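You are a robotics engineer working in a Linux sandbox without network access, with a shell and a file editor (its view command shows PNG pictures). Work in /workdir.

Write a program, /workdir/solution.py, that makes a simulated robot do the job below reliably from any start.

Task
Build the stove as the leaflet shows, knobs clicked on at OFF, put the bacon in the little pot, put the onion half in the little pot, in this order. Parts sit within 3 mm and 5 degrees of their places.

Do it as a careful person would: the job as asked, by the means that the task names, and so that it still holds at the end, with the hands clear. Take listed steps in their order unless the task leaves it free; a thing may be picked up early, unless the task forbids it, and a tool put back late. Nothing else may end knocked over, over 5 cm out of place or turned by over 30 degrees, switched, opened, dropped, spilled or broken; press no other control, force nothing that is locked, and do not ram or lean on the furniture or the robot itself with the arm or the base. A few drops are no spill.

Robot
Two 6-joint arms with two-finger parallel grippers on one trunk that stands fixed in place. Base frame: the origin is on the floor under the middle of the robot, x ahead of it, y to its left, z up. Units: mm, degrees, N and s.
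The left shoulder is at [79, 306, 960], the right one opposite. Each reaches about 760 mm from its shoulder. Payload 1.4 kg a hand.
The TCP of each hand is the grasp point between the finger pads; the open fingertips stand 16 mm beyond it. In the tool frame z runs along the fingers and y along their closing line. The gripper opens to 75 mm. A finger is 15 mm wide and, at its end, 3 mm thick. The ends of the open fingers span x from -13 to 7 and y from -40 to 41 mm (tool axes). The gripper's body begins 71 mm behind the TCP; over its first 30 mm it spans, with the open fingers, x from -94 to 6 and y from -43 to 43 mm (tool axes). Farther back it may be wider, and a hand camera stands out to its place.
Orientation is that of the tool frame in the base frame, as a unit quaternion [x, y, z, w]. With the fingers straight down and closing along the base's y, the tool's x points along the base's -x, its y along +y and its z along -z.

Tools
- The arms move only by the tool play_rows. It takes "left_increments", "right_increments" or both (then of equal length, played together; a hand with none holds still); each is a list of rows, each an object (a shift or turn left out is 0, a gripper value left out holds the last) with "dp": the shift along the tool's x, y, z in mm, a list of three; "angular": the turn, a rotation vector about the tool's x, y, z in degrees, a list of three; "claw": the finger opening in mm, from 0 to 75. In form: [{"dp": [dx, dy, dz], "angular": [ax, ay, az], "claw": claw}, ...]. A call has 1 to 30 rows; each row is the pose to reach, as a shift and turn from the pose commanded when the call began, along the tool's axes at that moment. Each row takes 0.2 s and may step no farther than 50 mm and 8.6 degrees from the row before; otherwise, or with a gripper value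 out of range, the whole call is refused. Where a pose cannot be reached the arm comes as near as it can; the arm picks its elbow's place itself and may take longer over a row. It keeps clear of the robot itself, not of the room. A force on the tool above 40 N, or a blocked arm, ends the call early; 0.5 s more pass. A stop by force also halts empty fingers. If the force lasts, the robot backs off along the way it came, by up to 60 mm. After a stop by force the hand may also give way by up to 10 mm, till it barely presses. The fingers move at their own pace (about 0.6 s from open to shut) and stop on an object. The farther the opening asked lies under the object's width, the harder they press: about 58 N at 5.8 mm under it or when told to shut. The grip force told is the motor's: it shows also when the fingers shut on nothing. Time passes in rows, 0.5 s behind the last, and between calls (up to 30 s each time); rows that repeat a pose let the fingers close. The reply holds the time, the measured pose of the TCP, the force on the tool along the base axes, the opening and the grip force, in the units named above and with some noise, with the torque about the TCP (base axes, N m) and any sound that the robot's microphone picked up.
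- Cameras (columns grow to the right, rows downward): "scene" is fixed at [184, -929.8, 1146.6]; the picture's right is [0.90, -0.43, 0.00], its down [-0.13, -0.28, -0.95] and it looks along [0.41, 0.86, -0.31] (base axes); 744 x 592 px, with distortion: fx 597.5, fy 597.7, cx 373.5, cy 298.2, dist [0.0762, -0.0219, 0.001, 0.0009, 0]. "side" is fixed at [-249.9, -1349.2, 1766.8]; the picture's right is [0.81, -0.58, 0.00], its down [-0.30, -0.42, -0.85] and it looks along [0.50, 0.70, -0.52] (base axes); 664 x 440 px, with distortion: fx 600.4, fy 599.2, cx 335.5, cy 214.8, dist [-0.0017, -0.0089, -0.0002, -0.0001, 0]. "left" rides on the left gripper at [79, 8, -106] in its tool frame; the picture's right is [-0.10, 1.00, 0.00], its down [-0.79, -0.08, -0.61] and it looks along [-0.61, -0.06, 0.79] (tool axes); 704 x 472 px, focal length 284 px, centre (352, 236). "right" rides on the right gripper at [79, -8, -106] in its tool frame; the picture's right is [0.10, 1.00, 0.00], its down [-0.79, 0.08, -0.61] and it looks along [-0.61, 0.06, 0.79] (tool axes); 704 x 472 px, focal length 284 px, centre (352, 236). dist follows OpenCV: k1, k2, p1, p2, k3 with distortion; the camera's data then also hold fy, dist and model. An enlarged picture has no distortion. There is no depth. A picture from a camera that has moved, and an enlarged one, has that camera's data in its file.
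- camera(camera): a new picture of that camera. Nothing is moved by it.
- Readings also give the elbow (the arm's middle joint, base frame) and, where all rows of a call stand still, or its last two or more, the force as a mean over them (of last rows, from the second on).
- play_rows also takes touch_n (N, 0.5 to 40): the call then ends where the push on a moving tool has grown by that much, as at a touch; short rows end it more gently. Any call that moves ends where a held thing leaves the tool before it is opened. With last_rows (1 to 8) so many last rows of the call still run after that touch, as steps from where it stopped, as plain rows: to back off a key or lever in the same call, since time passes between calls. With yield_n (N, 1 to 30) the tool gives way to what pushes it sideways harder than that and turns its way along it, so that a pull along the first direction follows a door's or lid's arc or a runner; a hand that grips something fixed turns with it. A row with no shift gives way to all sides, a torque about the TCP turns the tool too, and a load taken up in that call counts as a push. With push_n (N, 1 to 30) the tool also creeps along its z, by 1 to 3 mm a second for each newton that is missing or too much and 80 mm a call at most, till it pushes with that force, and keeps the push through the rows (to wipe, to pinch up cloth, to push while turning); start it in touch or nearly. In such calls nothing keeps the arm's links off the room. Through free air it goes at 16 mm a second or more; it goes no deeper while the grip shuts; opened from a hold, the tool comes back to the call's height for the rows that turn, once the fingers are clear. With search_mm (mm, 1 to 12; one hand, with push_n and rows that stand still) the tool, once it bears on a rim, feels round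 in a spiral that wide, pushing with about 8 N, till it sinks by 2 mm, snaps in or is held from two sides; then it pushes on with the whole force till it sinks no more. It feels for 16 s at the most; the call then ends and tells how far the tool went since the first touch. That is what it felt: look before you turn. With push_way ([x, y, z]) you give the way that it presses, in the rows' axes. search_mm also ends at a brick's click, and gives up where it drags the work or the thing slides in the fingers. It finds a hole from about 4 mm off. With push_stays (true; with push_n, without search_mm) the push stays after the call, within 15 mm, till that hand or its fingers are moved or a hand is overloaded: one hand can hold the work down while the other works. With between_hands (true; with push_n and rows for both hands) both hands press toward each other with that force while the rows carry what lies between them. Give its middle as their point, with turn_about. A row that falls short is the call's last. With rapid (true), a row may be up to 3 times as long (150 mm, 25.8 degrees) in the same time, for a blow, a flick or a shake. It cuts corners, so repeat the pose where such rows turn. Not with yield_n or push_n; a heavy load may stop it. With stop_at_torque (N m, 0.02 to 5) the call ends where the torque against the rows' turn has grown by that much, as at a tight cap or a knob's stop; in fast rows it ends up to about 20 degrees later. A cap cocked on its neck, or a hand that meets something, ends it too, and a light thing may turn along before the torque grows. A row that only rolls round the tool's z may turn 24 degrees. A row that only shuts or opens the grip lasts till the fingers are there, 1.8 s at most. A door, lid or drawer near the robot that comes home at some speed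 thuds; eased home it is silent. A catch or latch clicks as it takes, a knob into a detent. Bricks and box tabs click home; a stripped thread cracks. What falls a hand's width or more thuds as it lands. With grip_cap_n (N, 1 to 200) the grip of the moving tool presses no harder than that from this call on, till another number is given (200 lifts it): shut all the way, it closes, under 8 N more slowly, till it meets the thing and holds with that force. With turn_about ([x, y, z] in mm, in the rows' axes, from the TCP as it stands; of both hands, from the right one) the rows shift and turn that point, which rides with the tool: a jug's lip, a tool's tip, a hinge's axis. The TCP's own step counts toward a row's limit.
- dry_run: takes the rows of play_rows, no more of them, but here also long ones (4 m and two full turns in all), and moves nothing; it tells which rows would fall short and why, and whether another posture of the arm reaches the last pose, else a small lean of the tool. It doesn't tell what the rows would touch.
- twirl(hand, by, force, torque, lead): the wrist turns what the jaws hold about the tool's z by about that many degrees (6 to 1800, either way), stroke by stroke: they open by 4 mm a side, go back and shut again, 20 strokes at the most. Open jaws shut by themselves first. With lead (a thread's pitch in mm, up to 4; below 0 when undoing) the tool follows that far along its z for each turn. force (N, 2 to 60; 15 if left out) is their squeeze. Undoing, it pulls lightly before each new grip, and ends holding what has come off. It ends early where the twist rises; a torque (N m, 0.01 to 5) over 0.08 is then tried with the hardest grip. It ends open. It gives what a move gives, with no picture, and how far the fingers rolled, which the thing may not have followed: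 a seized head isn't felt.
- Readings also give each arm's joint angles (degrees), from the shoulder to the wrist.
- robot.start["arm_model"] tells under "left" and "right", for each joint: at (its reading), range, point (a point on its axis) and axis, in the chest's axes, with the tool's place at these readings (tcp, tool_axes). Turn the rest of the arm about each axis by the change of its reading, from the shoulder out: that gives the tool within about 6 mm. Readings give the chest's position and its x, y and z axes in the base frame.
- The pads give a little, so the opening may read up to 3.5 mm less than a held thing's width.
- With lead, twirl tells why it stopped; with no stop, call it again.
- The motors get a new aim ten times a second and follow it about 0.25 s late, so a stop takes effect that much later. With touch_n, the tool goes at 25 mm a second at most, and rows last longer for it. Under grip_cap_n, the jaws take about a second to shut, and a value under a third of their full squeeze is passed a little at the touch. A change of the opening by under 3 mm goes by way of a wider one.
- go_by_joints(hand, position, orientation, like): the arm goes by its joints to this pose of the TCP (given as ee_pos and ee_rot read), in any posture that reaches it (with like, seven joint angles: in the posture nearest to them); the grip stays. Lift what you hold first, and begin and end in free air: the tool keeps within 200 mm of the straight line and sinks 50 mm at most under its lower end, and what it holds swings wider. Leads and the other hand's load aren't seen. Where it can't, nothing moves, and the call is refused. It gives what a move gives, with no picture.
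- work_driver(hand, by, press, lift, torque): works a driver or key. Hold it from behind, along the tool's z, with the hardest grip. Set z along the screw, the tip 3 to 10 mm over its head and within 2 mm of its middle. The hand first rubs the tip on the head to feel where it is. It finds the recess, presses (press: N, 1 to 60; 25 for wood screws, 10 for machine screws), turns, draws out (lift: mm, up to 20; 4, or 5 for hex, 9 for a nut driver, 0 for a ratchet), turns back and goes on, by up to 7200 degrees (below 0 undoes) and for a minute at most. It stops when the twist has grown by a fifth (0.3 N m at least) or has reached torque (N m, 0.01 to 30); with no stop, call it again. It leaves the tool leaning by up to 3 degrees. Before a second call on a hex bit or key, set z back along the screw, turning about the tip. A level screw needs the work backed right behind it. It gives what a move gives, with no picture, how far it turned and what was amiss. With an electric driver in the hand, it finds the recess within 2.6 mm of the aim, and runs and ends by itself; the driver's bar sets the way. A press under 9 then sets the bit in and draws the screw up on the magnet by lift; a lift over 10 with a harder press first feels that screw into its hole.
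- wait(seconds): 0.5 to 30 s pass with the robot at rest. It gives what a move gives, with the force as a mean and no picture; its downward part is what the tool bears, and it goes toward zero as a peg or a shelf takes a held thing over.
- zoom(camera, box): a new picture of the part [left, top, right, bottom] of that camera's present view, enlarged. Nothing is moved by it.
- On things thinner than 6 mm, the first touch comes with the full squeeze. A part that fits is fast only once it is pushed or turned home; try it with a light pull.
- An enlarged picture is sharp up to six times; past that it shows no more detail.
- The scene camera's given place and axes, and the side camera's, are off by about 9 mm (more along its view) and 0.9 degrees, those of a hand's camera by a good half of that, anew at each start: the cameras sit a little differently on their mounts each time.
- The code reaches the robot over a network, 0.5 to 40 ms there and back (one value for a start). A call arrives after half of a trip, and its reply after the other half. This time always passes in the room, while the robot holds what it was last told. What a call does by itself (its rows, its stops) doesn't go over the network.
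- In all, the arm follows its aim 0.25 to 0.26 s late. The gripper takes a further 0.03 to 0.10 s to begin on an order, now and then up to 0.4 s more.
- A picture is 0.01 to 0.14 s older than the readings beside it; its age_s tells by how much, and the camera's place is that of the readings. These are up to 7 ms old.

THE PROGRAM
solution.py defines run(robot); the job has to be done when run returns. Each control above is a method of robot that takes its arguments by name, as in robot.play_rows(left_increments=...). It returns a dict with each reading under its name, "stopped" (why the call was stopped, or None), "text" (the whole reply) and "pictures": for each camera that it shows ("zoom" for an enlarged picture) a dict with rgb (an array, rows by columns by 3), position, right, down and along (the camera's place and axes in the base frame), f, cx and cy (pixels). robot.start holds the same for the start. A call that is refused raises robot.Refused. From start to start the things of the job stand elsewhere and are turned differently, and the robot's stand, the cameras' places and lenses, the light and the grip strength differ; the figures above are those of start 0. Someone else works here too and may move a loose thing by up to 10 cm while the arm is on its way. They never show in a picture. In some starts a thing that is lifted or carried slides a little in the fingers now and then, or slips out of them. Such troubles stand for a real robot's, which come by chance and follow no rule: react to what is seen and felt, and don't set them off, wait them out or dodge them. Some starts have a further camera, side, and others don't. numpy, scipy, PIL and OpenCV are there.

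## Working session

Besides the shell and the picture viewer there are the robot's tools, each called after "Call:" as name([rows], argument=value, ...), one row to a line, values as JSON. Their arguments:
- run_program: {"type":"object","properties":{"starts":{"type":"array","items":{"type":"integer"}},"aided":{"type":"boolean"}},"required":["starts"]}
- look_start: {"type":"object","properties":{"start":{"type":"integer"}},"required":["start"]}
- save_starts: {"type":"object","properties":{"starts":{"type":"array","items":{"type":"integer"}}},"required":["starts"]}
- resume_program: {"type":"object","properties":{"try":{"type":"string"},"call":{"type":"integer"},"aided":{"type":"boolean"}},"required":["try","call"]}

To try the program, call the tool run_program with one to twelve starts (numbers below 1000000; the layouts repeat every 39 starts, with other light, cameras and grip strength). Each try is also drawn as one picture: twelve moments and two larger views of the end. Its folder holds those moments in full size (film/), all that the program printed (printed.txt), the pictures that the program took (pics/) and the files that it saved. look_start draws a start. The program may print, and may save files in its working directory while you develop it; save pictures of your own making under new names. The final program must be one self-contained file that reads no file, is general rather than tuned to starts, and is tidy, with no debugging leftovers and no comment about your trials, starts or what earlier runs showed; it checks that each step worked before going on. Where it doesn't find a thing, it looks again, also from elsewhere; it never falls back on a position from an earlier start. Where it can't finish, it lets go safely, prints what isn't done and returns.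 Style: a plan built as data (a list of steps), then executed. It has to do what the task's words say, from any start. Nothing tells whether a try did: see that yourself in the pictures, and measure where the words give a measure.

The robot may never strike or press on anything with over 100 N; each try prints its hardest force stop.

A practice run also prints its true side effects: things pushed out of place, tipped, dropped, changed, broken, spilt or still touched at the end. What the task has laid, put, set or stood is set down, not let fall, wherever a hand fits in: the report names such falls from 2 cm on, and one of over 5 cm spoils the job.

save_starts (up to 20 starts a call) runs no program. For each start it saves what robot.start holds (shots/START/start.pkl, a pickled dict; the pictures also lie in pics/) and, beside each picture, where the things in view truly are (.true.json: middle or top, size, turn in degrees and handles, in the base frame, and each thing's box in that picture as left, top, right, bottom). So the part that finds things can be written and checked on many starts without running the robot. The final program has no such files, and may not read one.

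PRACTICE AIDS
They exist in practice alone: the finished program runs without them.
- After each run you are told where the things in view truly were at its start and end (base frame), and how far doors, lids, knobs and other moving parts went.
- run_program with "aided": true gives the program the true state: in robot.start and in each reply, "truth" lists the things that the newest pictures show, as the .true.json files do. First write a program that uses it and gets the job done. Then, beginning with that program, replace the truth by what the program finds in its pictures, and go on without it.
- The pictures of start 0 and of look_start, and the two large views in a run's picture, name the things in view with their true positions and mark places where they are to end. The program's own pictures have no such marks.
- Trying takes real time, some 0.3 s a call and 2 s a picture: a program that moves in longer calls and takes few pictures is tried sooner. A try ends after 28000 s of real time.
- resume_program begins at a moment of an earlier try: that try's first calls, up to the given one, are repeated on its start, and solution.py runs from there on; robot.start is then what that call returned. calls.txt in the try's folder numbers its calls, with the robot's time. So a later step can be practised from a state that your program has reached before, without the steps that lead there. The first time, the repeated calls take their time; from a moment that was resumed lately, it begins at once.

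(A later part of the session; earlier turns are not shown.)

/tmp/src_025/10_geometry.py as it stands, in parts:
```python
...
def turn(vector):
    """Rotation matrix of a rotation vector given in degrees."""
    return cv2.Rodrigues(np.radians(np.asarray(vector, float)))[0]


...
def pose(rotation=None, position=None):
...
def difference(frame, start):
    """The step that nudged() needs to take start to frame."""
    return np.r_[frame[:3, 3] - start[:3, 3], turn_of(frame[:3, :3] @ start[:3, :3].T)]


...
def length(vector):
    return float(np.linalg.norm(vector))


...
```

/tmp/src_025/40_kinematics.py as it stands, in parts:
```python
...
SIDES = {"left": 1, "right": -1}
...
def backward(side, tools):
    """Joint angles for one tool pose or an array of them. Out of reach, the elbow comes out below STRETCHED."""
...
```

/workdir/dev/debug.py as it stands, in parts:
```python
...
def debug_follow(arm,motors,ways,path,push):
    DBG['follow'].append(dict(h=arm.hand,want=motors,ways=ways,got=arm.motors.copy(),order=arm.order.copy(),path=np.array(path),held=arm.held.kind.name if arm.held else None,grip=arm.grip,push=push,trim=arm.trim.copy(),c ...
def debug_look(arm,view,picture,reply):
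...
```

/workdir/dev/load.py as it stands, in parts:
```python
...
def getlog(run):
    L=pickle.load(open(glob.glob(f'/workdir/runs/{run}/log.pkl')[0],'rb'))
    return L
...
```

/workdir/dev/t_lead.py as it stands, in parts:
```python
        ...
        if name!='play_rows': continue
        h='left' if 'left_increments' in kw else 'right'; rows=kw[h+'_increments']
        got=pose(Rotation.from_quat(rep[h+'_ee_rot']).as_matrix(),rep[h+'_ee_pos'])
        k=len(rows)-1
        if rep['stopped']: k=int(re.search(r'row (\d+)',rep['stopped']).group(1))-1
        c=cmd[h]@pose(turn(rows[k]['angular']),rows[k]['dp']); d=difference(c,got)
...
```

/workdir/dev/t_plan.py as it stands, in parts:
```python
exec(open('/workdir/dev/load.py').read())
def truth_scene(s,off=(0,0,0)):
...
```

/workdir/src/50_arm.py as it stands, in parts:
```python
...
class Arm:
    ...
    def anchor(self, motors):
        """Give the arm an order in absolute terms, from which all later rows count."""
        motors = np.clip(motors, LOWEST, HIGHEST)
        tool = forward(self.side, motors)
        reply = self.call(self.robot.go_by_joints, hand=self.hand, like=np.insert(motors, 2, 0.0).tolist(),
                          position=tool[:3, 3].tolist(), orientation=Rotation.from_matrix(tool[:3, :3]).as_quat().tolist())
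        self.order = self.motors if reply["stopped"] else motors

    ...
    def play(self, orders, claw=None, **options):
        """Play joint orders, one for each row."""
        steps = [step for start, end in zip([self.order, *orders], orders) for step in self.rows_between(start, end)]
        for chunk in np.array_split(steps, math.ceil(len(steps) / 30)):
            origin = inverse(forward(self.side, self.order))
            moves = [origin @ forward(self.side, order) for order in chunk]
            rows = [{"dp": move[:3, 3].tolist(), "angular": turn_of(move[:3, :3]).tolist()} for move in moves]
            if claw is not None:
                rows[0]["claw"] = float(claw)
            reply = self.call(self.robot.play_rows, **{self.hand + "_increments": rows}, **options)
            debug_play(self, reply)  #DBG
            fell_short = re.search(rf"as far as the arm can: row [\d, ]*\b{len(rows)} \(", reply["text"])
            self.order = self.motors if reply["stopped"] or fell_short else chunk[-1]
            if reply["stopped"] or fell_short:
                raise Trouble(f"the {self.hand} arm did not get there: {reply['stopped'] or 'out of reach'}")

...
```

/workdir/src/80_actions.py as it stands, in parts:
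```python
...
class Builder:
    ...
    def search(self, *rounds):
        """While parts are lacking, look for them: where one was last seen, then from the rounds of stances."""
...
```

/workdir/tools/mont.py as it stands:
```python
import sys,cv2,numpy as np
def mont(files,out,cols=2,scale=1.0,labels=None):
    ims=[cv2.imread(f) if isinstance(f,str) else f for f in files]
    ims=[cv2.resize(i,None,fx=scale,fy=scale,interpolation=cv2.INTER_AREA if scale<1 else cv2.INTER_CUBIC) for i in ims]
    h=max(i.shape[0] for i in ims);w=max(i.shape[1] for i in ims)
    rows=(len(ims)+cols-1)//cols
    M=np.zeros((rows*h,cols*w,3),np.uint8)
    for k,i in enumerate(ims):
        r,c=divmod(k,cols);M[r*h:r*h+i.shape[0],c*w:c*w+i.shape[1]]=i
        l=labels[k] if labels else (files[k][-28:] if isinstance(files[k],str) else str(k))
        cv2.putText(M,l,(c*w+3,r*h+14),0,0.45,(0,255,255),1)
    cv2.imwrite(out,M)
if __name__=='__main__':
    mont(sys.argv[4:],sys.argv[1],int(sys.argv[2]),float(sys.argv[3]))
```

View /workdir/runs/027_start2/film.png

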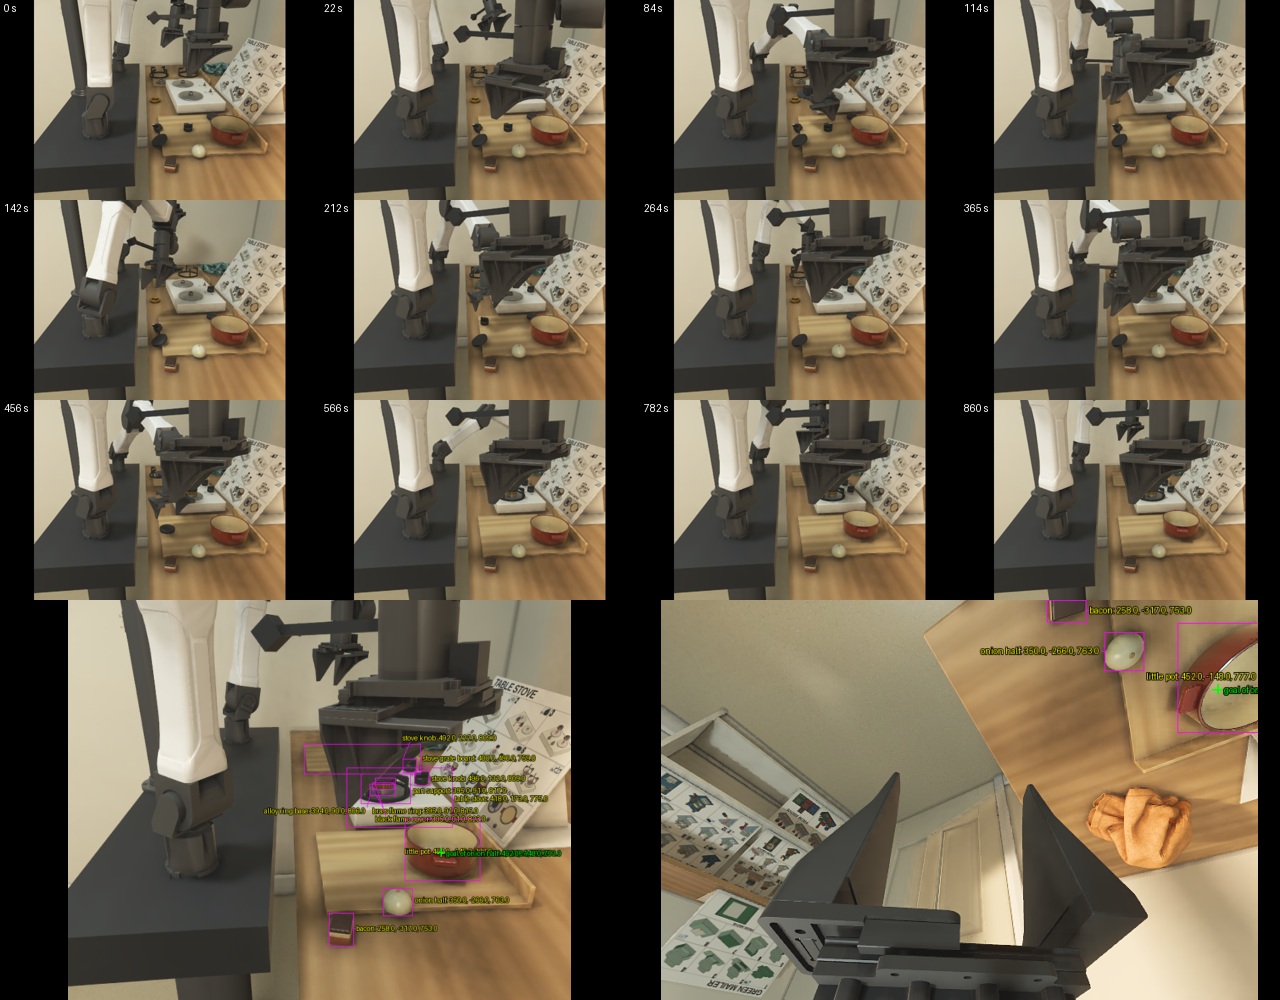

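```bash
cd /workdir && export OMP_NUM_THREADS=1 OPENBLAS_NUM_THREADS=1; cat > dev/t_calls.py <<'E'
exec(open('/workdir/dev/load.py').read())
run=sys.argv[1]; L=getlog(run); cmd={}; out=[]
for n,(name,kw,rep) in enumerate(L['calls']):
    if name=='go_by_joints': h=kw['hand']; cmd[h]=pose(Rotation.from_quat(kw['orientation']).as_matrix(),kw['position']); out.append((n,'anchor')); continue
    if name!='play_rows': out.append((n,name)); continue
    h='left' if 'left_increments' in kw else 'right'; rows=kw[h+'_increments']
    got=pose(Rotation.from_quat(rep[h+'_ee_rot']).as_matrix(),rep[h+'_ee_pos']); k=len(rows)-1
    if rep['stopped']: k=int(re.search(r'row (\d+)',rep['stopped']).group(1))-1
    c=cmd[h]@pose(turn(rows[k]['angular']),rows[k]['dp']); d=difference(c,got)
    out.append((n,h[0],'%d/%d'%(k+1,len(rows)),'t%.1f'%rep['clock'],got[:3,3].round(0),'lead %.0f %.1f'%(length(d[:3]),length(d[3:])),(backward(SIDES[h],c)-backward(SIDES[h],got)).round(1),backward(SIDES[h],got).round(0),'F',rep[h+'_wrist_force'],'w',rep[h+'_width'],rows[0].get('claw',''),(rep['stopped'] or '')[28:60],rep.get('heard','')))
    short=re.search(rf"as far as the arm can: row [\d, ]*\b{len(rows)} \(", rep["text"])
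    cmd[h]=got if rep['stopped'] or short else c
if len(sys.argv)>3: sel=range(int(sys.argv[2]),int(sys.argv[3]))
else: sel=sorted({m for o in out if len(o)>3 and o[-2] for m in range(o[0]-2,o[0]+2)})
for m in sel: print(re.sub(r' +',' ',' '.join(str(x) for x in out[m])).replace('[ ','['))
E
python dev/t_calls.py 027_start2
```

```text
312 l 10/10 t592.1 [490. -170. 839.] lead 21 1.7 [-0.3 1.5 1. -1.1 0.5 0.6] [49. 60. 56. 18. 97. 6.] F [0.4, -0.5, 1.5] w 23.5 23.5 
313 l 1/1 t593.1 [490. -172. 838.] lead 21 1.9 [-0.2 1.3 1.2 -1. 0.9 0.4] [49. 61. 55. 18. 97. 7.] F [0.5, -1.0, 3.3] w 4.9 0.0 
314 l 18/18 t597.7 [482. -151. 953.] lead 83 13.3 [-0.3 -5.5 -0.4 -7.1 -2.4 1. ] [48. 54. 40. 42. 97. 6.] F [-0.6, -0.2, -4.7] w 4.9 ): the arm was blocked; the comm 
315 l 8/8 t600.4 [478. -142. 962.] lead 80 12.1 [0.1 -3.7 -4.2 -3.7 -2. 1.7] [48. 53. 40. 44. 98. 5.] F [-0.7, 0.3, -4.4] w 4.9 : the arm was blocked; the comma 
316 l 1/1 t601.3 [481. -144. 968.] lead 7 1.2 [0. -0.1 0.9 0.5 -0.1 0. ] [48. 53. 40. 44. 98. 5.] F [-3.2, 3.2, -1.7] w 14.6 14.9 thud
330 l 10/10 t631.3 [381. -210. 834.] lead 17 1.3 [0.3 1.3 0.9 -1. 0.7 0.5] [59. 58. 56. 29. 93. 2.] F [-0.2, -0.8, 1.5] w 22.8 23.5 
331 l 2/2 t632.3 [384. -210. 837.] lead 22 2.7 [0.1 -1.9 -0. -0.7 0.4 0.2] [58. 58. 56. 28. 94. 2.] F [1.0, -2.0, -0.5] w 22.8 
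332 l 1/1 t633.7 [384. -210. 836.] lead 23 2.8 [0.1 -1.9 -0.3 -0.6 0.4 0. ] [58. 58. 56. 28. 94. 2.] F [-0.5, 1.0, -1.4] w 3.7 0.0 : the arm was blocked; the comma 
333 l 1/1 t634.6 [384. -210. 836.] lead 0 0.0 [0. 0. -0.1 0. 0. 0. ] [58. 58. 56. 28. 94. 2.] F [-1.0, 1.0, -0.3] w 13.6 13.7 
346 l 15/15 t663.0 [376. -181. 853.] lead 25 5.5 [0.2 -0.7 -0.3 -4.1 1.6 -0.6] [56. 55. 55. 40. 82. -28.] F [-0.2, 0.5, -4.3] w 3.7 
347 l 5/5 t664.5 [382. -182. 845.] lead 60 9.4 [-0.4 -4.4 -0.3 -4.4 0.2 -1.5] [56. 55. 58. 35. 82. -29.] F [4.9, -7.3, -5.9] w 3.6 
348 l 2/2 t665.9 [378. -182. 841.] lead 54 8.9 [-0.1 -2.5 -1.8 -4.3 0.9 -1.1] [56. 55. 59. 35. 81. -28.] F [0.4, -0.4, -3.5] w 3.7 : the arm was blocked; the comma 
349 l 1/1 t666.8 [378. -181. 840.] lead 1 0.1 [0. 0.1 -0.3 0.1 0. 0. ] [56. 55. 59. 35. 81. -28.] F [1.4, -1.1, -0.6] w 13.4 13.7 
```

```bash
cd /workdir && export OMP_NUM_THREADS=1 OPENBLAS_NUM_THREADS=1; cat > /tmp/a.py <<'E'
exec(open('/workdir/dev/load.py').read())
L=getlog('027_start2')
for n in (331,332,348):
    name,kw,rep=L['calls'][n]; print(kw); print(rep['text'][:1200]); print()
E
python /tmp/a.py; for r in 025_start0 025_start6 $(ls runs | grep '^02[234]_'); do python dev/t_calls.py $r 2>/dev/null | grep blocked | sed "s/^/$r /"; done; sed -n 332,336p runs/027_start2/calls.txt | cut -c1-300
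```

```text
{'left_increments': [{'dp': [-33.48853036580033, 4.2722416279409, -26.33363777886069], 'angular': [-0.24139193994649147, -4.288363349321451, 0.021632752571817217]}, {'dp': [-33.48853036580033, 4.2722416279409, -26.33363777886069], 'angular': [-0.24139193994649147, -4.288363349321451, 0.021632752571817217]}]}
clock: 632.3
left_ee_pos: [384.1, -210.2, 837.2]
left_ee_rot: [0.441, 0.837, -0.135, 0.294]
left_wrist_force: [1.0, -2.0, -0.5]
left_wrist_torque: [0.02, 0.03, -0.04]
left_width: 22.8
left_finger_force: 0.1
left_joint angles: [58.5, 58.2, 0.0, 55.8, 28.3, 93.7, 1.7]
left_elbow: [187.0, 92.4, 1097.6]
right_ee_pos: [257.2, -456.0, 1036.4]
right_ee_rot: [0.297, 0.954, -0.025, 0.022]
right_wrist_force: [-1.0, 0.7, 0.2]
right_wrist_torque: [0.03, 0.0, -0.01]
right_width: 75.0
right_finger_force: 0.0
right_joint angles: [-36.7, 3.3, 0.0, 87.8, 85.5, 91.9, -2.2]
right_elbow: [88.5, -318.5, 1220.8]
left joints allow a turn about the tool's z of: [120.0, -110.0]
chest position: [0.0, -0.1, 960.1]
chest axes: [[1.0, 0.0, 0.0], [0.0, 1.0, 0.0], [0.0, 0.0, 1.0]]
stops so far: 2

{'left_increments': [{'dp': [0.0, 0.0, 0.0], 'angular': [0.0, 0.0, 0.0], 'claw': 0.0}], 'grip_cap_n': 200}
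clock: 633.7
left_ee_pos: [383.6, -209.8, 835.9]
left_ee_rot: [0.44, 0.838, -0.135, 0.293]
left_wrist_force: [-0.5, 1.0, -1.4]
left_mean force: [0.43, -1.19, -0.62]
left_wrist_torque: [0.0, -0.18, 0.06]
left_width: 3.7
left_finger_force: 60.3
left_joint angles: [58.5, 58.3, 0.0, 56.0, 28.3, 93.8, 1.8]
left_elbow: [190.3, 88.8, 1097.7]
right_ee_pos: [257.2, -456.0, 1036.4]
right_ee_rot: [0.297, 0.954, -0.025, 0.022]
right_wrist_force: [-0.2, -0.2, 0.6]
right_mean force: [-0.17, -0.17, -0.29]
right_wrist_torque: [0.01, -0.03, -0.02]
right_width: 75.0
right_finger_force: 0.0
right_joint angles: [-36.7, 3.3, 0.0, 87.8, 85.5, 91.9, -2.2]
right_elbow: [88.5, -318.5, 1220.8]
left joints allow a turn about the tool's z of: [120.0, -120.0]
chest position: [0.0, -0.1, 960.1]
chest axes: [[1.0, 0.0, 0.0], [0.0, 1.0, 0.0], [0.0, 0.0, 1.0]]
stops so far: 3
stopped in row 1 (left hand): the arm was blocked; the commanded pose is now the measured one

{'left_increments': [{'dp': [5.725341270173658, -5.812314627145838, 11.799432517246203], 'angular': [0.6132585831365154, 0.8933483832464396, -0.5174829797196997]}, {'dp': [5.725341270173658, -5.812314627145838, 11.799432517246203], 'angular': [0.6132585831365154, 0.8933483832464396, -0.5174829797196997]}]}
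clock: 665.9
left_ee_pos: [378.1, -181.6, 840.6]
left_ee_rot: [0.661, 0.697, -0.135, 0.243]
left_wrist_force: [0.4, -0.4, -3.5]
left_wrist_torque: [-0.04, 0.05, -0.03]
left_width: 3.7
left_finger_force: 60.0
left_joint angles: [56.1, 55.2, 0.0, 58.5, 35.1, 81.4, -28.4]
left_elbow: [193.0, 101.1, 1110.9]
right_ee_pos: [257.2, -456.0, 1036.5]
right_ee_rot: [0.297, 0.954, -0.026, 0.021]
right_wrist_force: [0.2, -0.3, 0.0]
right_wrist_torque: [0.0, 0.0, -0.04]
right_width: 75.0
right_finger_force: 0.0
right_joint angles: [-36.7, 3.3, 0.0, 87.8, 85.5, 91.9, -2.2]
right_elbow: [88.5, -318.5, 1220.8]
left joints allow a turn about the tool's z of: [90.0, -150.0]
chest position: [0.1, -0.1, 960.1]
chest axes: [[1.0, 0.0, -0.0001], [0.0, 1.0, 0.0], [0.0001, 0.0, 1.0]]
stops so far: 4
stopped in row 2 (left hand): the arm was blocked; the commanded pose is now the measured one

025_start0 85 r 2/2 t183.8 [552. 25. 813.] lead 91 15.9 [0. 4.2 1.9 9.5 -2.3 -0.1] [40. 53. 79. 3. 121. 22.] F [-0.2, -0.4, -0.5] w 30.3 ): the arm was blocked; the comm 
025_start6 247 r 23/23 t490.2 [557. 93. 917.] lead 98 15.2 [-0.4 -5.9 -0.4 -8.6 2.2 -1.5] [37. 54. 51. 28. 86. -1.] F [1.0, 1.0, -0.9] w 4.8 d): the arm was blocked; the com 
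024_start0 85 r 2/2 t184.9 [552. 25. 813.] lead 100 17.5 [0.1 4.7 2.1 10.4 -2.2 -0.2] [40. 52. 81. 1. 119. 22.] F [0.8, -0.1, -0.4] w 30.2 ): the arm was blocked; the comm 
024_start5 236 l 29/29 t494.9 [532. -182. 944.] lead 110 15.9 [-0.4 -4.9 -3.2 -8.2 2.1 -2.9] [48. 66. 27. 34. 103. 12.] F [0.0, -0.1, -4.0] w 4.7 ): the arm was blocked; the comm 
024_start5 237 l 9/9 t497.7 [522. -176. 964.] lead 85 12.1 [0. -0.5 -9.5 -2.1 2.8 -2.1] [48. 60. 32. 34. 102. 13.] F [-0.1, 0.6, -3.9] w 4.7 : the arm was blocked; the comma 
332 632.3 s play_rows
333 633.7 s play_rows
334 634.6 s play_rows
335 636.5 s play_rows
336 637.2 s go_by_joints
```

```bash
cd /workdir && export OMP_NUM_THREADS=1 OPENBLAS_NUM_THREADS=1; cat > dev/t_blk2.py <<'E'
exec(open('/workdir/dev/load.py').read())
out=[]
for run in [r.split('/')[-1] for r in sorted(glob.glob('/workdir/runs/02[2-9]_*')+glob.glob('/workdir/runs/03*'))]:
    try: L=getlog(run)
    except Exception: continue
    cmd={}; last={}; clock=0
    for n,(name,kw,rep) in enumerate(L['calls']):
        t0=clock; clock=rep.get('clock',clock)
        if name=='go_by_joints': h=kw['hand']; cmd[h]=pose(Rotation.from_quat(kw['orientation']).as_matrix(),kw['position']); last[h]=pose(Rotation.from_quat(rep[h+'_ee_rot']).as_matrix(),rep[h+'_ee_pos']); continue
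        if name!='play_rows': continue
        h='left' if 'left_increments' in kw else 'right'; rows=kw[h+'_increments']; s=SIDES[h]
        got=pose(Rotation.from_quat(rep[h+'_ee_rot']).as_matrix(),rep[h+'_ee_pos']); k=len(rows)-1
        if rep['stopped']: k=int(re.search(r'row (\d+)',rep['stopped']).group(1))-1
        c=cmd[h]@pose(turn(rows[k]['angular']),rows[k]['dp']); d=difference(c,got)
        short=re.search(rf"as far as the arm can: row [\d, ]*\b{len(rows)} \(", rep["text"])
        if (not rep['stopped'] or 'blocked' in rep['stopped']) and not short:
            out.append(dict(run=run,n=n,b=bool(rep['stopped']),d=d,q=backward(s,got),ql=backward(s,c)-backward(s,got),moved=difference(got,last[h]),asked=difference(c,cmd[h]),before=difference(cmd[h],last[h]),rows=len(rows),F=np.array(rep[h+'_wrist_force']),ff=rep[h+'_finger_force'],claw=rows[0].get('claw'),dt=clock-t0,w=rep[h+'_width'],side=s,got=got))
        cmd[h]=got if rep['stopped'] or short else c; last[h]=got
pickle.dump(out,open('/tmp/blk.pkl','wb')); print(len(out))
E
python dev/t_blk2.py; cat > /tmp/a.py <<'E'
exec(open('/workdir/dev/load.py').read())
D=pickle.load(open('/tmp/blk.pkl','rb'))
def show(o): print(re.sub(' +',' ',' '.join(str(x) for x in (o['run'][1:3]+'_'+o['run'][9:],o['n'],'B' if o['b'] else '-','lead %.0f %.1f'%(length(o['d'][:3]),length(o['d'][3:])),o['d'][:3].round(0),'bef %.0f ask %.0f mov %.1f'%(length(o['before'][:3]),length(o['asked'][:3]),length(o['moved'][:3])),'r',o['rows'],o['ql'].round(1),'ff %.0f'%o['ff'],'Fz',o['F'][2],o['claw']))))
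for o in D:
    if o['b']: show(o)
print('closing, by lead')
for o in sorted([o for o in D if o['claw']==0 and not o['b']],key=lambda o:-length(o['d'][:3]))[:8]: show(o)
print('still, by lead')
for o in sorted([o for o in D if length(o['moved'][:3])<7 and not o['b']],key=lambda o:-length(o['d'][:3]))[:10]: show(o)
print('empty, by lead')
for o in sorted([o for o in D if o['ff']<5 and not o['b']],key=lambda o:-length(o['d'][:3]))[:6]: show(o)
print('all, by lead')
for o in sorted([o for o in D if not o['b']],key=lambda o:-length(o['d'][:3]))[:8]: show(o)
E
python /tmp/a.py
```

```text
4548
24_0 85 B lead 100 17.5 [-53. -36. -77.] bef 79 ask 20 mov 2.2 r 2 [ 0.1 4.7 2.1 10.4 -2.2 -0.2] ff 58 Fz -0.4 None
24_5 236 B lead 110 15.9 [ 23. -7. 108.] bef 13 ask 238 mov 122.2 r 29 [-0.4 -4.9 -3.2 -8.2 2.1 -2.9] ff 54 Fz -4.0 None
24_5 237 B lead 85 12.1 [19. -7. 83.] bef 0 ask 103 mov 21.9 r 9 [ 0. -0.5 -9.5 -2.1 2.8 -2.1] ff 54 Fz -3.9 None
25_0 85 B lead 91 15.9 [-48. -32. -70.] bef 70 ask 19 mov 2.0 r 2 [ 0. 4.2 1.9 9.5 -2.3 -0.1] ff 58 Fz -0.5 None
25_6 247 B lead 98 15.2 [29. 7. 93.] bef 16 ask 355 mov 300.0 r 23 [-0.4 -5.9 -0.4 -8.6 2.2 -1.5] ff 52 Fz -0.9 None
27_2 314 B lead 83 13.3 [ 11. -18. 81.] bef 21 ask 215 mov 116.9 r 18 [-0.3 -5.5 -0.4 -7.1 -2.4 1. ] ff 60 Fz -4.7 None
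27_2 315 B lead 80 12.1 [ 7. -20. 77.] bef 0 ask 87 mov 14.1 r 8 [ 0.1 -3.7 -4.2 -3.7 -2. 1.7] ff 60 Fz -4.4 None
27_2 332 B lead 23 2.8 [ 4. -6. 22.] bef 22 ask 0 mov 1.4 r 1 [ 0.1 -1.9 -0.3 -0.6 0.4 0. ] ff 60 Fz -1.4 0.0
27_2 348 B lead 54 8.9 [ 20. -22. 45.] bef 60 ask 14 mov 5.9 r 2 [-0.1 -2.5 -1.8 -4.3 0.9 -1.1] ff 60 Fz -3.5 None
closing, by lead
27_7 242 - lead 24 2.5 [ 3. -7. 23.] bef 27 ask 0 mov 2.5 r 1 [ 0. -1.9 -0. -0.6 -0.2 -0. ] ff 14 Fz 0.3 0.0
24_0 263 - lead 24 2.6 [ 5. -8. 22.] bef 24 ask 0 mov 0.2 r 1 [ 0. -1.8 -0.2 -0.4 -0.6 -0.1] ff 58 Fz 0.7 0.0
24_1 209 - lead 23 3.1 [ 9. 2. 21.] bef 23 ask 0 mov 1.0 r 1 [ 0. -2. -0.1 -0.8 0.2 0.2] ff 50 Fz -0.2 0.0
25_6 304 - lead 22 1.9 [ -1. 7. -21.] bef 22 ask 0 mov 0.5 r 1 [-0.1 2. -0.1 -0. 0.3 0. ] ff 11 Fz 2.7 0.0
25_0 376 - lead 22 2.2 [ 7. 1. 21.] bef 24 ask 0 mov 2.5 r 1 [ 0.1 -1.7 -0.5 -0.1 -0.1 0.3] ff 58 Fz 1.2 0.0
27_8 280 - lead 22 2.1 [ 3. -5. 21.] bef 24 ask 0 mov 2.0 r 1 [-0. -2. 0. -0.1 0.1 -0.1] ff 9 Fz -0.9 0.0
25_0 156 - lead 22 1.7 [ 0. -8. -20.] bef 22 ask 0 mov 0.5 r 1 [-0.3 1.7 0.5 -0.7 0.5 -0.7] ff 58 Fz 2.5 0.0
24_1 140 - lead 22 1.7 [ -4. 5. -21.] bef 22 ask 0 mov 0.5 r 1 [-0.2 1.9 0.1 -0.3 -0.3 0.3] ff 50 Fz 3.1 0.0
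still, by lead
27_2 72 - lead 701 40.2 [ -64. -698. -4.] bef 701 ask 0 mov 0.5 r 1 [112.4 27.1 -44.5 19.4 -17.3 82.2] ff 0 Fz 1.7 75.0
27_2 69 - lead 619 41.2 [-115. -608. 25.] bef 59 ask 608 mov 1.2 r 20 [ 99.4 27.1 -39.4 2.5 -7.1 70.2] ff 0 Fz 1.0 75.0
27_2 65 - lead 117 43.1 [ -8. -4. -117.] bef 117 ask 0 mov 0.1 r 1 [-12.1 -11.7 36.6 -47.3 -13.9 19.8] ff 0 Fz -1.7 75.0
27_2 63 - lead 117 43.1 [ -8. -4. -117.] bef 115 ask 2 mov 1.5 r 24 [-12.2 -11.6 36.6 -47.3 -13.9 19.8] ff 0 Fz -0.9 75.0
27_2 61 - lead 115 33.4 [ -10. -5. -115.] bef 115 ask 7 mov 2.6 r 23 [ -8.3 -8.3 31.9 -42.2 -9.6 15.6] ff 0 Fz -0.9 75.0
27_2 199 - lead 92 16.4 [ 23. -69. -57.] bef 92 ask 0 mov 1.0 r 1 [ 0.7 3.6 6.6 -26.6 2.2 1.1] ff 0 Fz -0.1 75.0
27_2 196 - lead 91 18.2 [ 15. -43. 79.] bef 108 ask 180 mov 0.4 r 16 [ 0.4 -6.3 -3.1 -8.7 1.5 0.9] ff 0 Fz -1.5 75.0
24_0 84 - lead 79 13.3 [-41. -27. -62.] bef 51 ask 29 mov 1.4 r 2 [ 0. 3.5 2.1 7.5 -2.1 0. ] ff 58 Fz 6.1 None
25_0 444 - lead 76 12.8 [27. 12. 70.] bef 93 ask 20 mov 1.6 r 2 [ 0.1 -2.9 -1.9 -7.5 0.4 -1.6] ff 58 Fz -5.0 None
24_0 362 - lead 76 12.9 [29. 9. 70.] bef 95 ask 22 mov 1.0 r 2 [-0.1 -3. -1.6 -7.9 1.3 -1.6] ff 58 Fz -5.5 None
empty, by lead
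27_2 70 - lead 701 40.5 [ -64. -698. -5.] bef 619 ask 269 mov 259.8 r 19 [112.3 27.3 -44.7 19.6 -17.4 82. ] ff 0 Fz 1.7 75.0
27_2 72 - lead 701 40.2 [ -64. -698. -4.] bef 701 ask 0 mov 0.5 r 1 [112.4 27.1 -44.5 19.4 -17.3 82.2] ff 0 Fz 1.7 75.0
27_2 69 - lead 619 41.2 [-115. -608. 25.] bef 59 ask 608 mov 1.2 r 20 [ 99.4 27.1 -39.4 2.5 -7.1 70.2] ff 0 Fz 1.0 75.0
27_2 73 - lead 541 29.7 [ 105. -522. -92.] bef 701 ask 487 mov 273.2 r 18 [ 61.3 -37.1 85. -33.9 -7.3 41.8] ff 0 Fz 0.7 None
27_2 74 - lead 269 15.7 [ -87. -250. -46.] bef 541 ask 342 mov 13.3 r 17 [ 12.2 -54.2 98.7 -28.6 0.5 6.1] ff 0 Fz 0.6 None
27_2 189 - lead 178 16.9 [ -5. 31. -175.] bef 70 ask 11 mov 108.6 r 19 [ -1.7 -5.8 50.2 -34.6 -3.7 10.3] ff 0 Fz -2.0 75.0
all, by lead
27_2 70 - lead 701 40.5 [ -64. -698. -5.] bef 619 ask 269 mov 259.8 r 19 [112.3 27.3 -44.7 19.6 -17.4 82. ] ff 0 Fz 1.7 75.0
27_2 72 - lead 701 40.2 [ -64. -698. -4.] bef 701 ask 0 mov 0.5 r 1 [112.4 27.1 -44.5 19.4 -17.3 82.2] ff 0 Fz 1.7 75.0
27_2 69 - lead 619 41.2 [-115. -608. 25.] bef 59 ask 608 mov 1.2 r 20 [ 99.4 27.1 -39.4 2.5 -7.1 70.2] ff 0 Fz 1.0 75.0
27_2 73 - lead 541 29.7 [ 105. -522. -92.] bef 701 ask 487 mov 273.2 r 18 [ 61.3 -37.1 85. -33.9 -7.3 41.8] ff 0 Fz 0.7 None
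27_2 74 - lead 269 15.7 [ -87. -250. -46.] bef 541 ask 342 mov 13.3 r 17 [ 12.2 -54.2 98.7 -28.6 0.5 6.1] ff 0 Fz 0.6 None
27_2 189 - lead 178 16.9 [ -5. 31. -175.] bef 70 ask 11 mov 108.6 r 19 [ -1.7 -5.8 50.2 -34.6 -3.7 10.3] ff 0 Fz -2.0 75.0
27_2 65 - lead 117 43.1 [ -8. -4. -117.] bef 117 ask 0 mov 0.1 r 1 [-12.1 -11.7 36.6 -47.3 -13.9 19.8] ff 0 Fz -1.7 75.0
27_2 63 - lead 117 43.1 [ -8. -4. -117.] bef 115 ask 2 mov 1.5 r 24 [-12.2 -11.6 36.6 -47.3 -13.9 19.8] ff 0 Fz -0.9 75.0
```

```bash
cd /workdir && export OMP_NUM_THREADS=1 OPENBLAS_NUM_THREADS=1; python dev/t_calls.py 027_start2 54 78 | cut -c1-150; cat > /tmp/a.py <<'E'
exec(open('/workdir/dev/load.py').read())
L=getlog('027_start2')
for n,(name,kw,rep) in enumerate(L['calls']):
    ex=[l for l in rep['text'].splitlines() if not l.startswith(('clock','left_','right_','chest ','left joints','right joints','stops so far','truth','heard','stopped'))]
    if ex and name in('play_rows','go_by_joints'): print(n,str(ex)[:420])
E
python /tmp/a.py
```

```text
54 l 16/16 t119.8 [369. 4. 1074.] lead 65 6.0 [0.3 -6. 20.8 -9. 0.4 -1.5] [37. 25. 54. 80. 87. 61.] F [4.6, -2.6, 1.6] w 74.5 75.0 
55 l 15/15 t123.3 [307. 468. 1058.] lead 59 4.7 [0.3 -3.5 16.5 -8.3 0.6 -0.2] [-33. 7. 78. 83. 92. -1.] F [2.6, 1.4, 1.8] w 74.5 75.0 
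56 r 17/17 t127.3 [210. -111. 1028.] lead 5 1.3 [-0.4 0.6 0.5 -0. -0.5 0.2] [57. 1. 93. 84. 103. 23.] F [-0.1, 0.3, 1.0] w 75.2 75.0 
57 r 17/17 t130.6 [205. -113. 845.] lead 36 1.0 [0.3 4.5 2.3 -6.4 -0.7 1.1] [57. 36. 101. 72. 102. 21.] F [0.7, -1.8, 0.8] w 75.2 75.0 
58 zoom
59 r 20/20 t134.5 [211. -112. 925.] lead 115 2.4 [1.4 10.8 11.8 -22.3 -0. 3.6] [56. 29. 92. 87. 102. 19.] F [0.0, 0.9, -1.9] w 75.2 75.0 
60 zoom
61 r 23/23 t137.4 [210. -114. 927.] lead 115 33.4 [-8.3 -8.3 31.9 -42.2 -9.6 15.6] [56. 28. 92. 87. 102. 19.] F [0.3, 0.9, -0.9] w 75.2 75.0 
62 zoom
63 r 24/24 t140.1 [210. -114. 928.] lead 117 43.1 [-12.2 -11.6 36.6 -47.3 -13.9 19.8] [56. 28. 92. 87. 102. 19.] F [0.7, 1.6, -0.9] w 75.2 75.0 
64 zoom
65 r 1/1 t141.1 [210. -114. 928.] lead 117 43.1 [-12.1 -11.7 36.6 -47.3 -13.9 19.8] [56. 28. 92. 87. 102. 19.] F [1.2, 1.5, -1.7] w 75.2 75.0 
66 r 14/14 t141.8 [210. -114. 929.] lead 45 15.6 [0.4 -15.2 3. -3. 1.4 1.6] [56. 28. 92. 87. 102. 19.] F [1.1, 1.7, -0.8] w 75.2 
67 anchor
68 r 30/30 t150.9 [264. -456. 1042.] lead 5 1.3 [-0.2 0.5 0.7 -0.1 -0.5 -0.7] [-36. 2. 87. 84. 91. -2.] F [1.3, 0.7, 1.1] w 75.2 75.0 
69 l 20/20 t151.6 [306. 467. 1058.] lead 619 41.2 [99.4 27.1 -39.4 2.5 -7.1 70.2] [-33. 7. 78. 83. 92. -1.] F [2.3, 0.9, 1.0] w 74.5 75.0 
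70 l 19/19 t156.0 [246. 547. 818.] lead 701 40.5 [112.3 27.3 -44.7 19.6 -17.4 82. ] [-43. 20. 122. 29. 105. -12.] F [0.1, -1.4, 1.7] w 74.5 75.0 
71 zoom
72 l 1/1 t156.9 [245. 547. 818.] lead 701 40.2 [112.4 27.1 -44.5 19.4 -17.3 82.2] [-43. 20. 121. 29. 105. -12.] F [0.0, -0.7, 1.7] w 74.5 75.0 
73 l 18/18 t159.4 [329. 788. 914.] lead 541 29.7 [61.3 -37.1 85. -33.9 -7.3 41.8] [-55. 68. 16. 73. 105. -18.] F [0.2, -1.9, 0.7] w 74.5 
74 l 17/17 t160.1 [335. 799. 919.] lead 269 15.7 [12.2 -54.2 98.7 -28.6 0.5 6.1] [-56. 67. 17. 69. 105. -18.] F [-1.8, -2.5, 0.6] w 74.5 
75 anchor
76 l 27/27 t167.2 [499. 406. 1105.] lead 7 1.1 [-0.2 -0.4 -0.8 1.6 -0.5 0.8] [-8. 29. 42. 76. 103. -11.] F [-1.3, -0.7, -2.1] w 74.5 75.0 
77 l 27/27 t173.2 [191. -88. 957.] lead 8 1.4 [0.2 -1.5 0.5 -0.4 0.1 0.4] [71. 28. 75. 64. 90. 0.] F [2.2, -4.4, 1.9] w 74.5 75.0 
52 ["left hand out of reach, approached as far as the arm can: row 20 (row 20: the arm would meet the robot's body; short by 5.0 mm and 0.0 degrees)"]
57 ["right hand out of reach, approached as far as the arm can: row 14 (row 14: the arm would meet the robot's body; short by 10.0 mm and 0.0 degrees)"]
59 ['right hand out of reach, approached as far as the arm can: row 5 (row 5: joint 4 at its end (1 is at the shoulder); short by 8.0 mm and 0.0 degrees)']
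61 ['right hand out of reach, approached as far as the arm can: row 1 (row 1: joint 4 at its end (1 is at the shoulder); short by 28.0 mm and 1.0 degrees)']
63 ['right hand out of reach, approached as far as the arm can: row 1 (row 1: joint 4 at its end (1 is at the shoulder); short by 25.0 mm and 8.0 degrees)']
66 ['right hand out of reach, approached as far as the arm can: row 1 (row 1: joint 4 at its end (1 is at the shoulder); short by 11.0 mm and 4.0 degrees)']
69 ['left hand out of reach, approached as far as the arm can: row 1 (row 1: joint 4 at its end (1 is at the shoulder); short by 33.0 mm and 2.0 degrees)']
73 ["left hand out of reach, approached as far as the arm can: row 10 (row 10: the arm can't take that pose from this posture; short by 26.0 mm and 1.0 degrees)"]
74 ["left hand out of reach, approached as far as the arm can: row 1 (row 1: the arm can't take that pose from this posture; short by 24.0 mm and 1.0 degrees)"]
187 ["left hand out of reach, approached as far as the arm can: row 16 (row 16: the arm would meet the robot's body; short by 9.0 mm and 1.0 degrees)"]
189 ['left hand out of reach, approached as far as the arm can: row 5 (row 5: joint 4 at its end (1 is at the shoulder); short by 12.0 mm and 1.0 degrees)']
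191 ['left hand out of reach, approached as far as the arm can: row 1 (row 1: joint 4 at its end (1 is at the shoulder); short by 24.0 mm and 2.0 degrees)']
192 ["left hand out of reach, approached as far as the arm can: row 22 (row 22: the arm would meet the robot's body; short by 24.0 mm and 3.0 degrees)"]
194 ['left hand out of reach, approached as far as the arm can: row 1 (row 1: joint 4 at its end (1 is at the shoulder); short by 4.0 mm and 1.0 degrees)']
196 ['left hand out of reach, approached as far as the arm can: row 1 (row 1: joint 4 at its end (1 is at the shoulder); short by 26.0 mm and 2.0 degrees)']
197 ["left hand out of reach, approached as far as the arm can: row 6 (row 6: the arm would meet the robot's body; short by 4.0 mm and 1.0 degrees)"]
200 ['left hand out of reach, approached as far as the arm can: row 1 (row 1: joint 4 at its end (1 is at the shoulder); short by 34.0 mm and 6.0 degrees)']
202 ["left hand out of reach, approached as far as the arm can: row 16 (row 16: the arm would meet the robot's body; short by 10.0 mm and 0.0 degrees)"]
```

```bash
cd /workdir && export OMP_NUM_THREADS=1 OPENBLAS_NUM_THREADS=1; cat > /tmp/a.py <<'E'
exec(open('/workdir/dev/load.py').read())
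D=pickle.load(open('/tmp/blk.pkl','rb'))
D=[o for o in D if not (o['run']=='027_start2' and 50<o['n']<215)]
def prog(o): return length(o['d'][:3]+o['moved'][:3])-length(o['d'][:3])
def show(o): print(re.sub(' +',' ',' '.join(str(x) for x in (o['run'][1:3]+'_'+o['run'][9:],o['n'],'B' if o['b'] else '-','lead %.0f %.1f'%(length(o['d'][:3]),length(o['d'][3:])),'prog %.1f'%prog(o),'bef %.0f ask %.0f mov %.1f'%(length(o['before'][:3]),length(o['asked'][:3]),length(o['moved'][:3])),'r',o['rows'],o['ql'].round(1),'ff %.0f'%o['ff'],'Fz',o['F'][2],'dt %.1f'%o['dt']))))
S=[o for o in D if o['rows']<=2 and length(o['d'][:3])>21 and prog(o)<0.3]
print(len(S))
for o in sorted(S,key=lambda o:-length(o['d'][:3]))[:24]: show(o)
print()
for o in sorted([o for o in D if not o['b']],key=lambda o:-length(o['d'][:3]))[:8]: show(o)
n=0
for run in sorted(glob.glob('/workdir/runs/0[12]*/log.pkl')):
    try: L=pickle.load(open(run,'rb'))
    except Exception: continue
    prev=0
    for name,kw,rep in L.get('calls',[]):
        m=re.search(r'as far as the arm can: (row [\d, ]+) \(',rep['text'])
        if m and name=='play_rows' and 'start2/' not in run: print(run[14:26],m.group(1),'of',len(kw.get('left_increments') or kw['right_increments']),'dt %.1f'%(rep['clock']-prev),rep['text'][m.end():m.end()+90].split('\n')[0]); n+=1
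        prev=rep.get('clock',prev)
E
python /tmp/a.py | cut -c1-160 | head -70
```

```text
131
24_0 85 B lead 100 17.5 prog -1.9 bef 79 ask 20 mov 2.2 r 2 [ 0.1 4.7 2.1 10.4 -2.2 -0.2] ff 58 Fz -0.4 dt 1.4
25_0 85 B lead 91 15.9 prog -1.8 bef 70 ask 19 mov 2.0 r 2 [ 0. 4.2 1.9 9.5 -2.3 -0.1] ff 58 Fz -0.5 dt 1.4
25_0 444 - lead 76 12.8 prog -0.1 bef 93 ask 20 mov 1.6 r 2 [ 0.1 -2.9 -1.9 -7.5 0.4 -1.6] ff 58 Fz -5.0 dt 1.1
24_0 362 - lead 76 12.9 prog 0.2 bef 95 ask 22 mov 1.0 r 2 [-0.1 -3. -1.6 -7.9 1.3 -1.6] ff 58 Fz -5.5 dt 0.9
24_0 364 - lead 70 11.5 prog -0.1 bef 76 ask 6 mov 0.3 r 2 [-0. -2.7 -1.9 -6.5 0.5 -1.6] ff 58 Fz -5.9 dt 0.9
25_0 422 - lead 70 11.5 prog -0.2 bef 75 ask 6 mov 0.5 r 2 [-0. -2.6 -2.1 -6.3 0.6 -1.5] ff 58 Fz -6.2 dt 0.9
25_0 446 - lead 69 11.4 prog -0.3 bef 75 ask 6 mov 0.5 r 2 [ 0. -2.8 -1.8 -6.3 0.4 -1.6] ff 58 Fz -6.9 dt 1.0
25_0 398 - lead 69 10.9 prog -0.2 bef 74 ask 5 mov 0.2 r 2 [-0. -2.8 -1.8 -6.1 0.8 -1.6] ff 58 Fz -6.0 dt 1.0
25_6 283 - lead 68 12.2 prog -1.1 bef 84 ask 20 mov 1.4 r 2 [ 0.1 -2.7 -2. -6.8 -0.7 -1.5] ff 52 Fz -5.4 dt 1.1
25_6 284 - lead 67 12.5 prog -0.2 bef 68 ask 3 mov 0.4 r 2 [ 0. -2.6 -1.8 -7.3 -0.2 -1.5] ff 52 Fz -5.6 dt 0.9
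24_3 196 - lead 67 10.8 prog 0.0 bef 66 ask 1 mov 0.1 r 2 [ 0. -2.7 -1.5 -6.4 2.3 -1.4] ff 60 Fz -5.8 dt 1.0
25_1 218 - lead 64 11.2 prog -1.3 bef 72 ask 14 mov 3.1 r 2 [ 0.1 -2.8 -2. -6.1 1.1 -1.2] ff 50 Fz -4.3 dt 0.9
25_6 286 - lead 62 11.0 prog -0.4 bef 66 ask 5 mov 0.4 r 2 [-0. -2.6 -1.7 -6. -0.1 -1.4] ff 52 Fz -4.5 dt 1.0
24_1 266 - lead 61 10.1 prog 0.2 bef 60 ask 1 mov 0.4 r 2 [-0. -2.4 -1.8 -5.9 -3.8 1.6] ff 50 Fz -6.2 dt 0.9
27_7 211 - lead 59 10.3 prog -0.1 bef 58 ask 1 mov 0.4 r 2 [-0. -2.5 -1.4 -6.2 1.7 -1.2] ff 52 Fz -5.8 dt 0.9
27_7 208 - lead 59 9.9 prog -1.3 bef 72 ask 17 mov 1.6 r 2 [ 0.1 -2.5 -1.8 -5.4 1.6 -1.4] ff 53 Fz -5.6 dt 0.9
27_7 209 - lead 59 10.1 prog -0.0 bef 59 ask 1 mov 0.4 r 2 [ 0. -2.4 -1.7 -5.8 1.6 -1.3] ff 53 Fz -7.1 dt 1.0
27_3 216 - lead 57 11.1 prog -0.0 bef 57 ask 3 mov 0.5 r 2 [ 0. -2.1 -1.6 -7. 0.5 -1.3] ff 60 Fz -5.3 dt 0.9
27_3 215 - lead 57 10.8 prog 0.2 bef 63 ask 10 mov 0.7 r 2 [ 0.1 -2.1 -1.8 -6.4 -0.1 -1.5] ff 60 Fz -5.5 dt 1.0
24_4 351 - lead 56 10.4 prog 0.0 bef 55 ask 1 mov 0.2 r 2 [-0. -2.3 -1.7 -6.2 0.9 -1. ] ff 60 Fz -6.3 dt 0.9
24_4 348 - lead 56 10.4 prog -0.3 bef 66 ask 15 mov 1.1 r 2 [-0.1 -2.3 -1.8 -5.9 1.7 -1.1] ff 60 Fz -6.7 dt 0.9
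24_4 377 - lead 55 10.6 prog 0.2 bef 54 ask 1 mov 0.4 r 2 [ 0. -2.3 -1.7 -6.2 2. -1.1] ff 60 Fz -6.4 dt 0.9
24_4 350 - lead 55 10.3 prog -0.1 bef 55 ask 3 mov 0.2 r 2 [ 0. -2.3 -1.7 -6. 1. -1.1] ff 60 Fz -6.4 dt 1.0
24_4 376 - lead 54 10.4 prog 0.0 bef 53 ask 2 mov 0.2 r 2 [ 0. -2.5 -1.4 -6.2 2. -1. ] ff 60 Fz -8.2 dt 0.9

24_0 361 - lead 95 14.5 prog -28.1 bef 78 ask 16 mov 29.2 r 8 [-0.5 -5.4 -0.8 -7.6 -0.2 -2.3] ff 58 Fz -6.9 dt 2.6
25_0 443 - lead 93 14.7 prog -17.3 bef 86 ask 13 mov 18.2 r 8 [ 0.4 -5.4 -0.6 -7.9 1.3 -2.6] ff 58 Fz -5.8 dt 3.0
25_0 416 - lead 91 14.2 prog 20.2 bef 16 ask 127 mov 23.3 r 17 [-0.3 -4.8 -1.4 -7.2 0.1 -2.4] ff 58 Fz -5.7 dt 4.2
25_0 393 - lead 87 13.6 prog 234.2 bef 12 ask 331 mov 255.4 r 25 [ 0.2 -4.4 -1.3 -7.6 1.1 -1. ] ff 58 Fz -5.4 dt 5.6
25_0 441 - lead 86 13.9 prog 24.9 bef 21 ask 132 mov 26.0 r 13 [-0.4 -4.6 -1.1 -7.3 -0.3 -2.4] ff 58 Fz -5.4 dt 3.2
25_6 282 - lead 84 14.0 prog -8.0 bef 79 ask 8 mov 11.4 r 9 [ 0.2 -5.1 -0.9 -6.9 0.4 -2.2] ff 52 Fz -4.9 dt 3.1
24_3 225 - lead 83 11.5 prog 130.4 bef 20 ask 233 mov 131.4 r 28 [-0.2 -6.3 -0.1 -4.9 1.1 -1. ] ff 60 Fz -7.7 dt 6.1
24_3 188 - lead 83 12.1 prog 121.9 bef 1 ask 204 mov 123.9 r 27 [-0.4 -5.6 -0.4 -5.9 0.9 -1.9] ff 60 Fz -7.0 dt 6.0
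015_start12/ row 15 of 18 dt 3.5 row 15: the arm would meet the robot's body; short by 7.0 mm and 0.0 degrees)
015_start12/ row 1 of 20 dt 0.7 row 1: joint 4 at its end (1 is at the shoulder); short by 25.0 mm and 3.0 degrees)
015_start12/ row 1 of 18 dt 0.7 row 1: the arm would meet the robot's body; short by 38.0 mm and 6.0 degrees)
015_start12/ row 3 of 21 dt 1.1 row 3: the arm would meet the robot's body; short by 10.0 mm and 0.0 degrees)
015_start12/ row 2 of 12 dt 1.0 row 2: the arm would meet the robot's body; short by 49.0 mm and 5.0 degrees)
017_start4/l row 23 of 23 dt 5.3 row 23: joint 4 at its end (1 is at the shoulder); short by 10.0 mm and 1.0 degrees)
025_start16/ row 5 of 10 dt 1.9 row 5: the arm would meet the robot's body; short by 10.0 mm and 1.0 degrees)
025_start16/ row 3 of 10 dt 2.7 row 3: the arm would meet the robot's body; short by 4.0 mm and 0.0 degrees)
```

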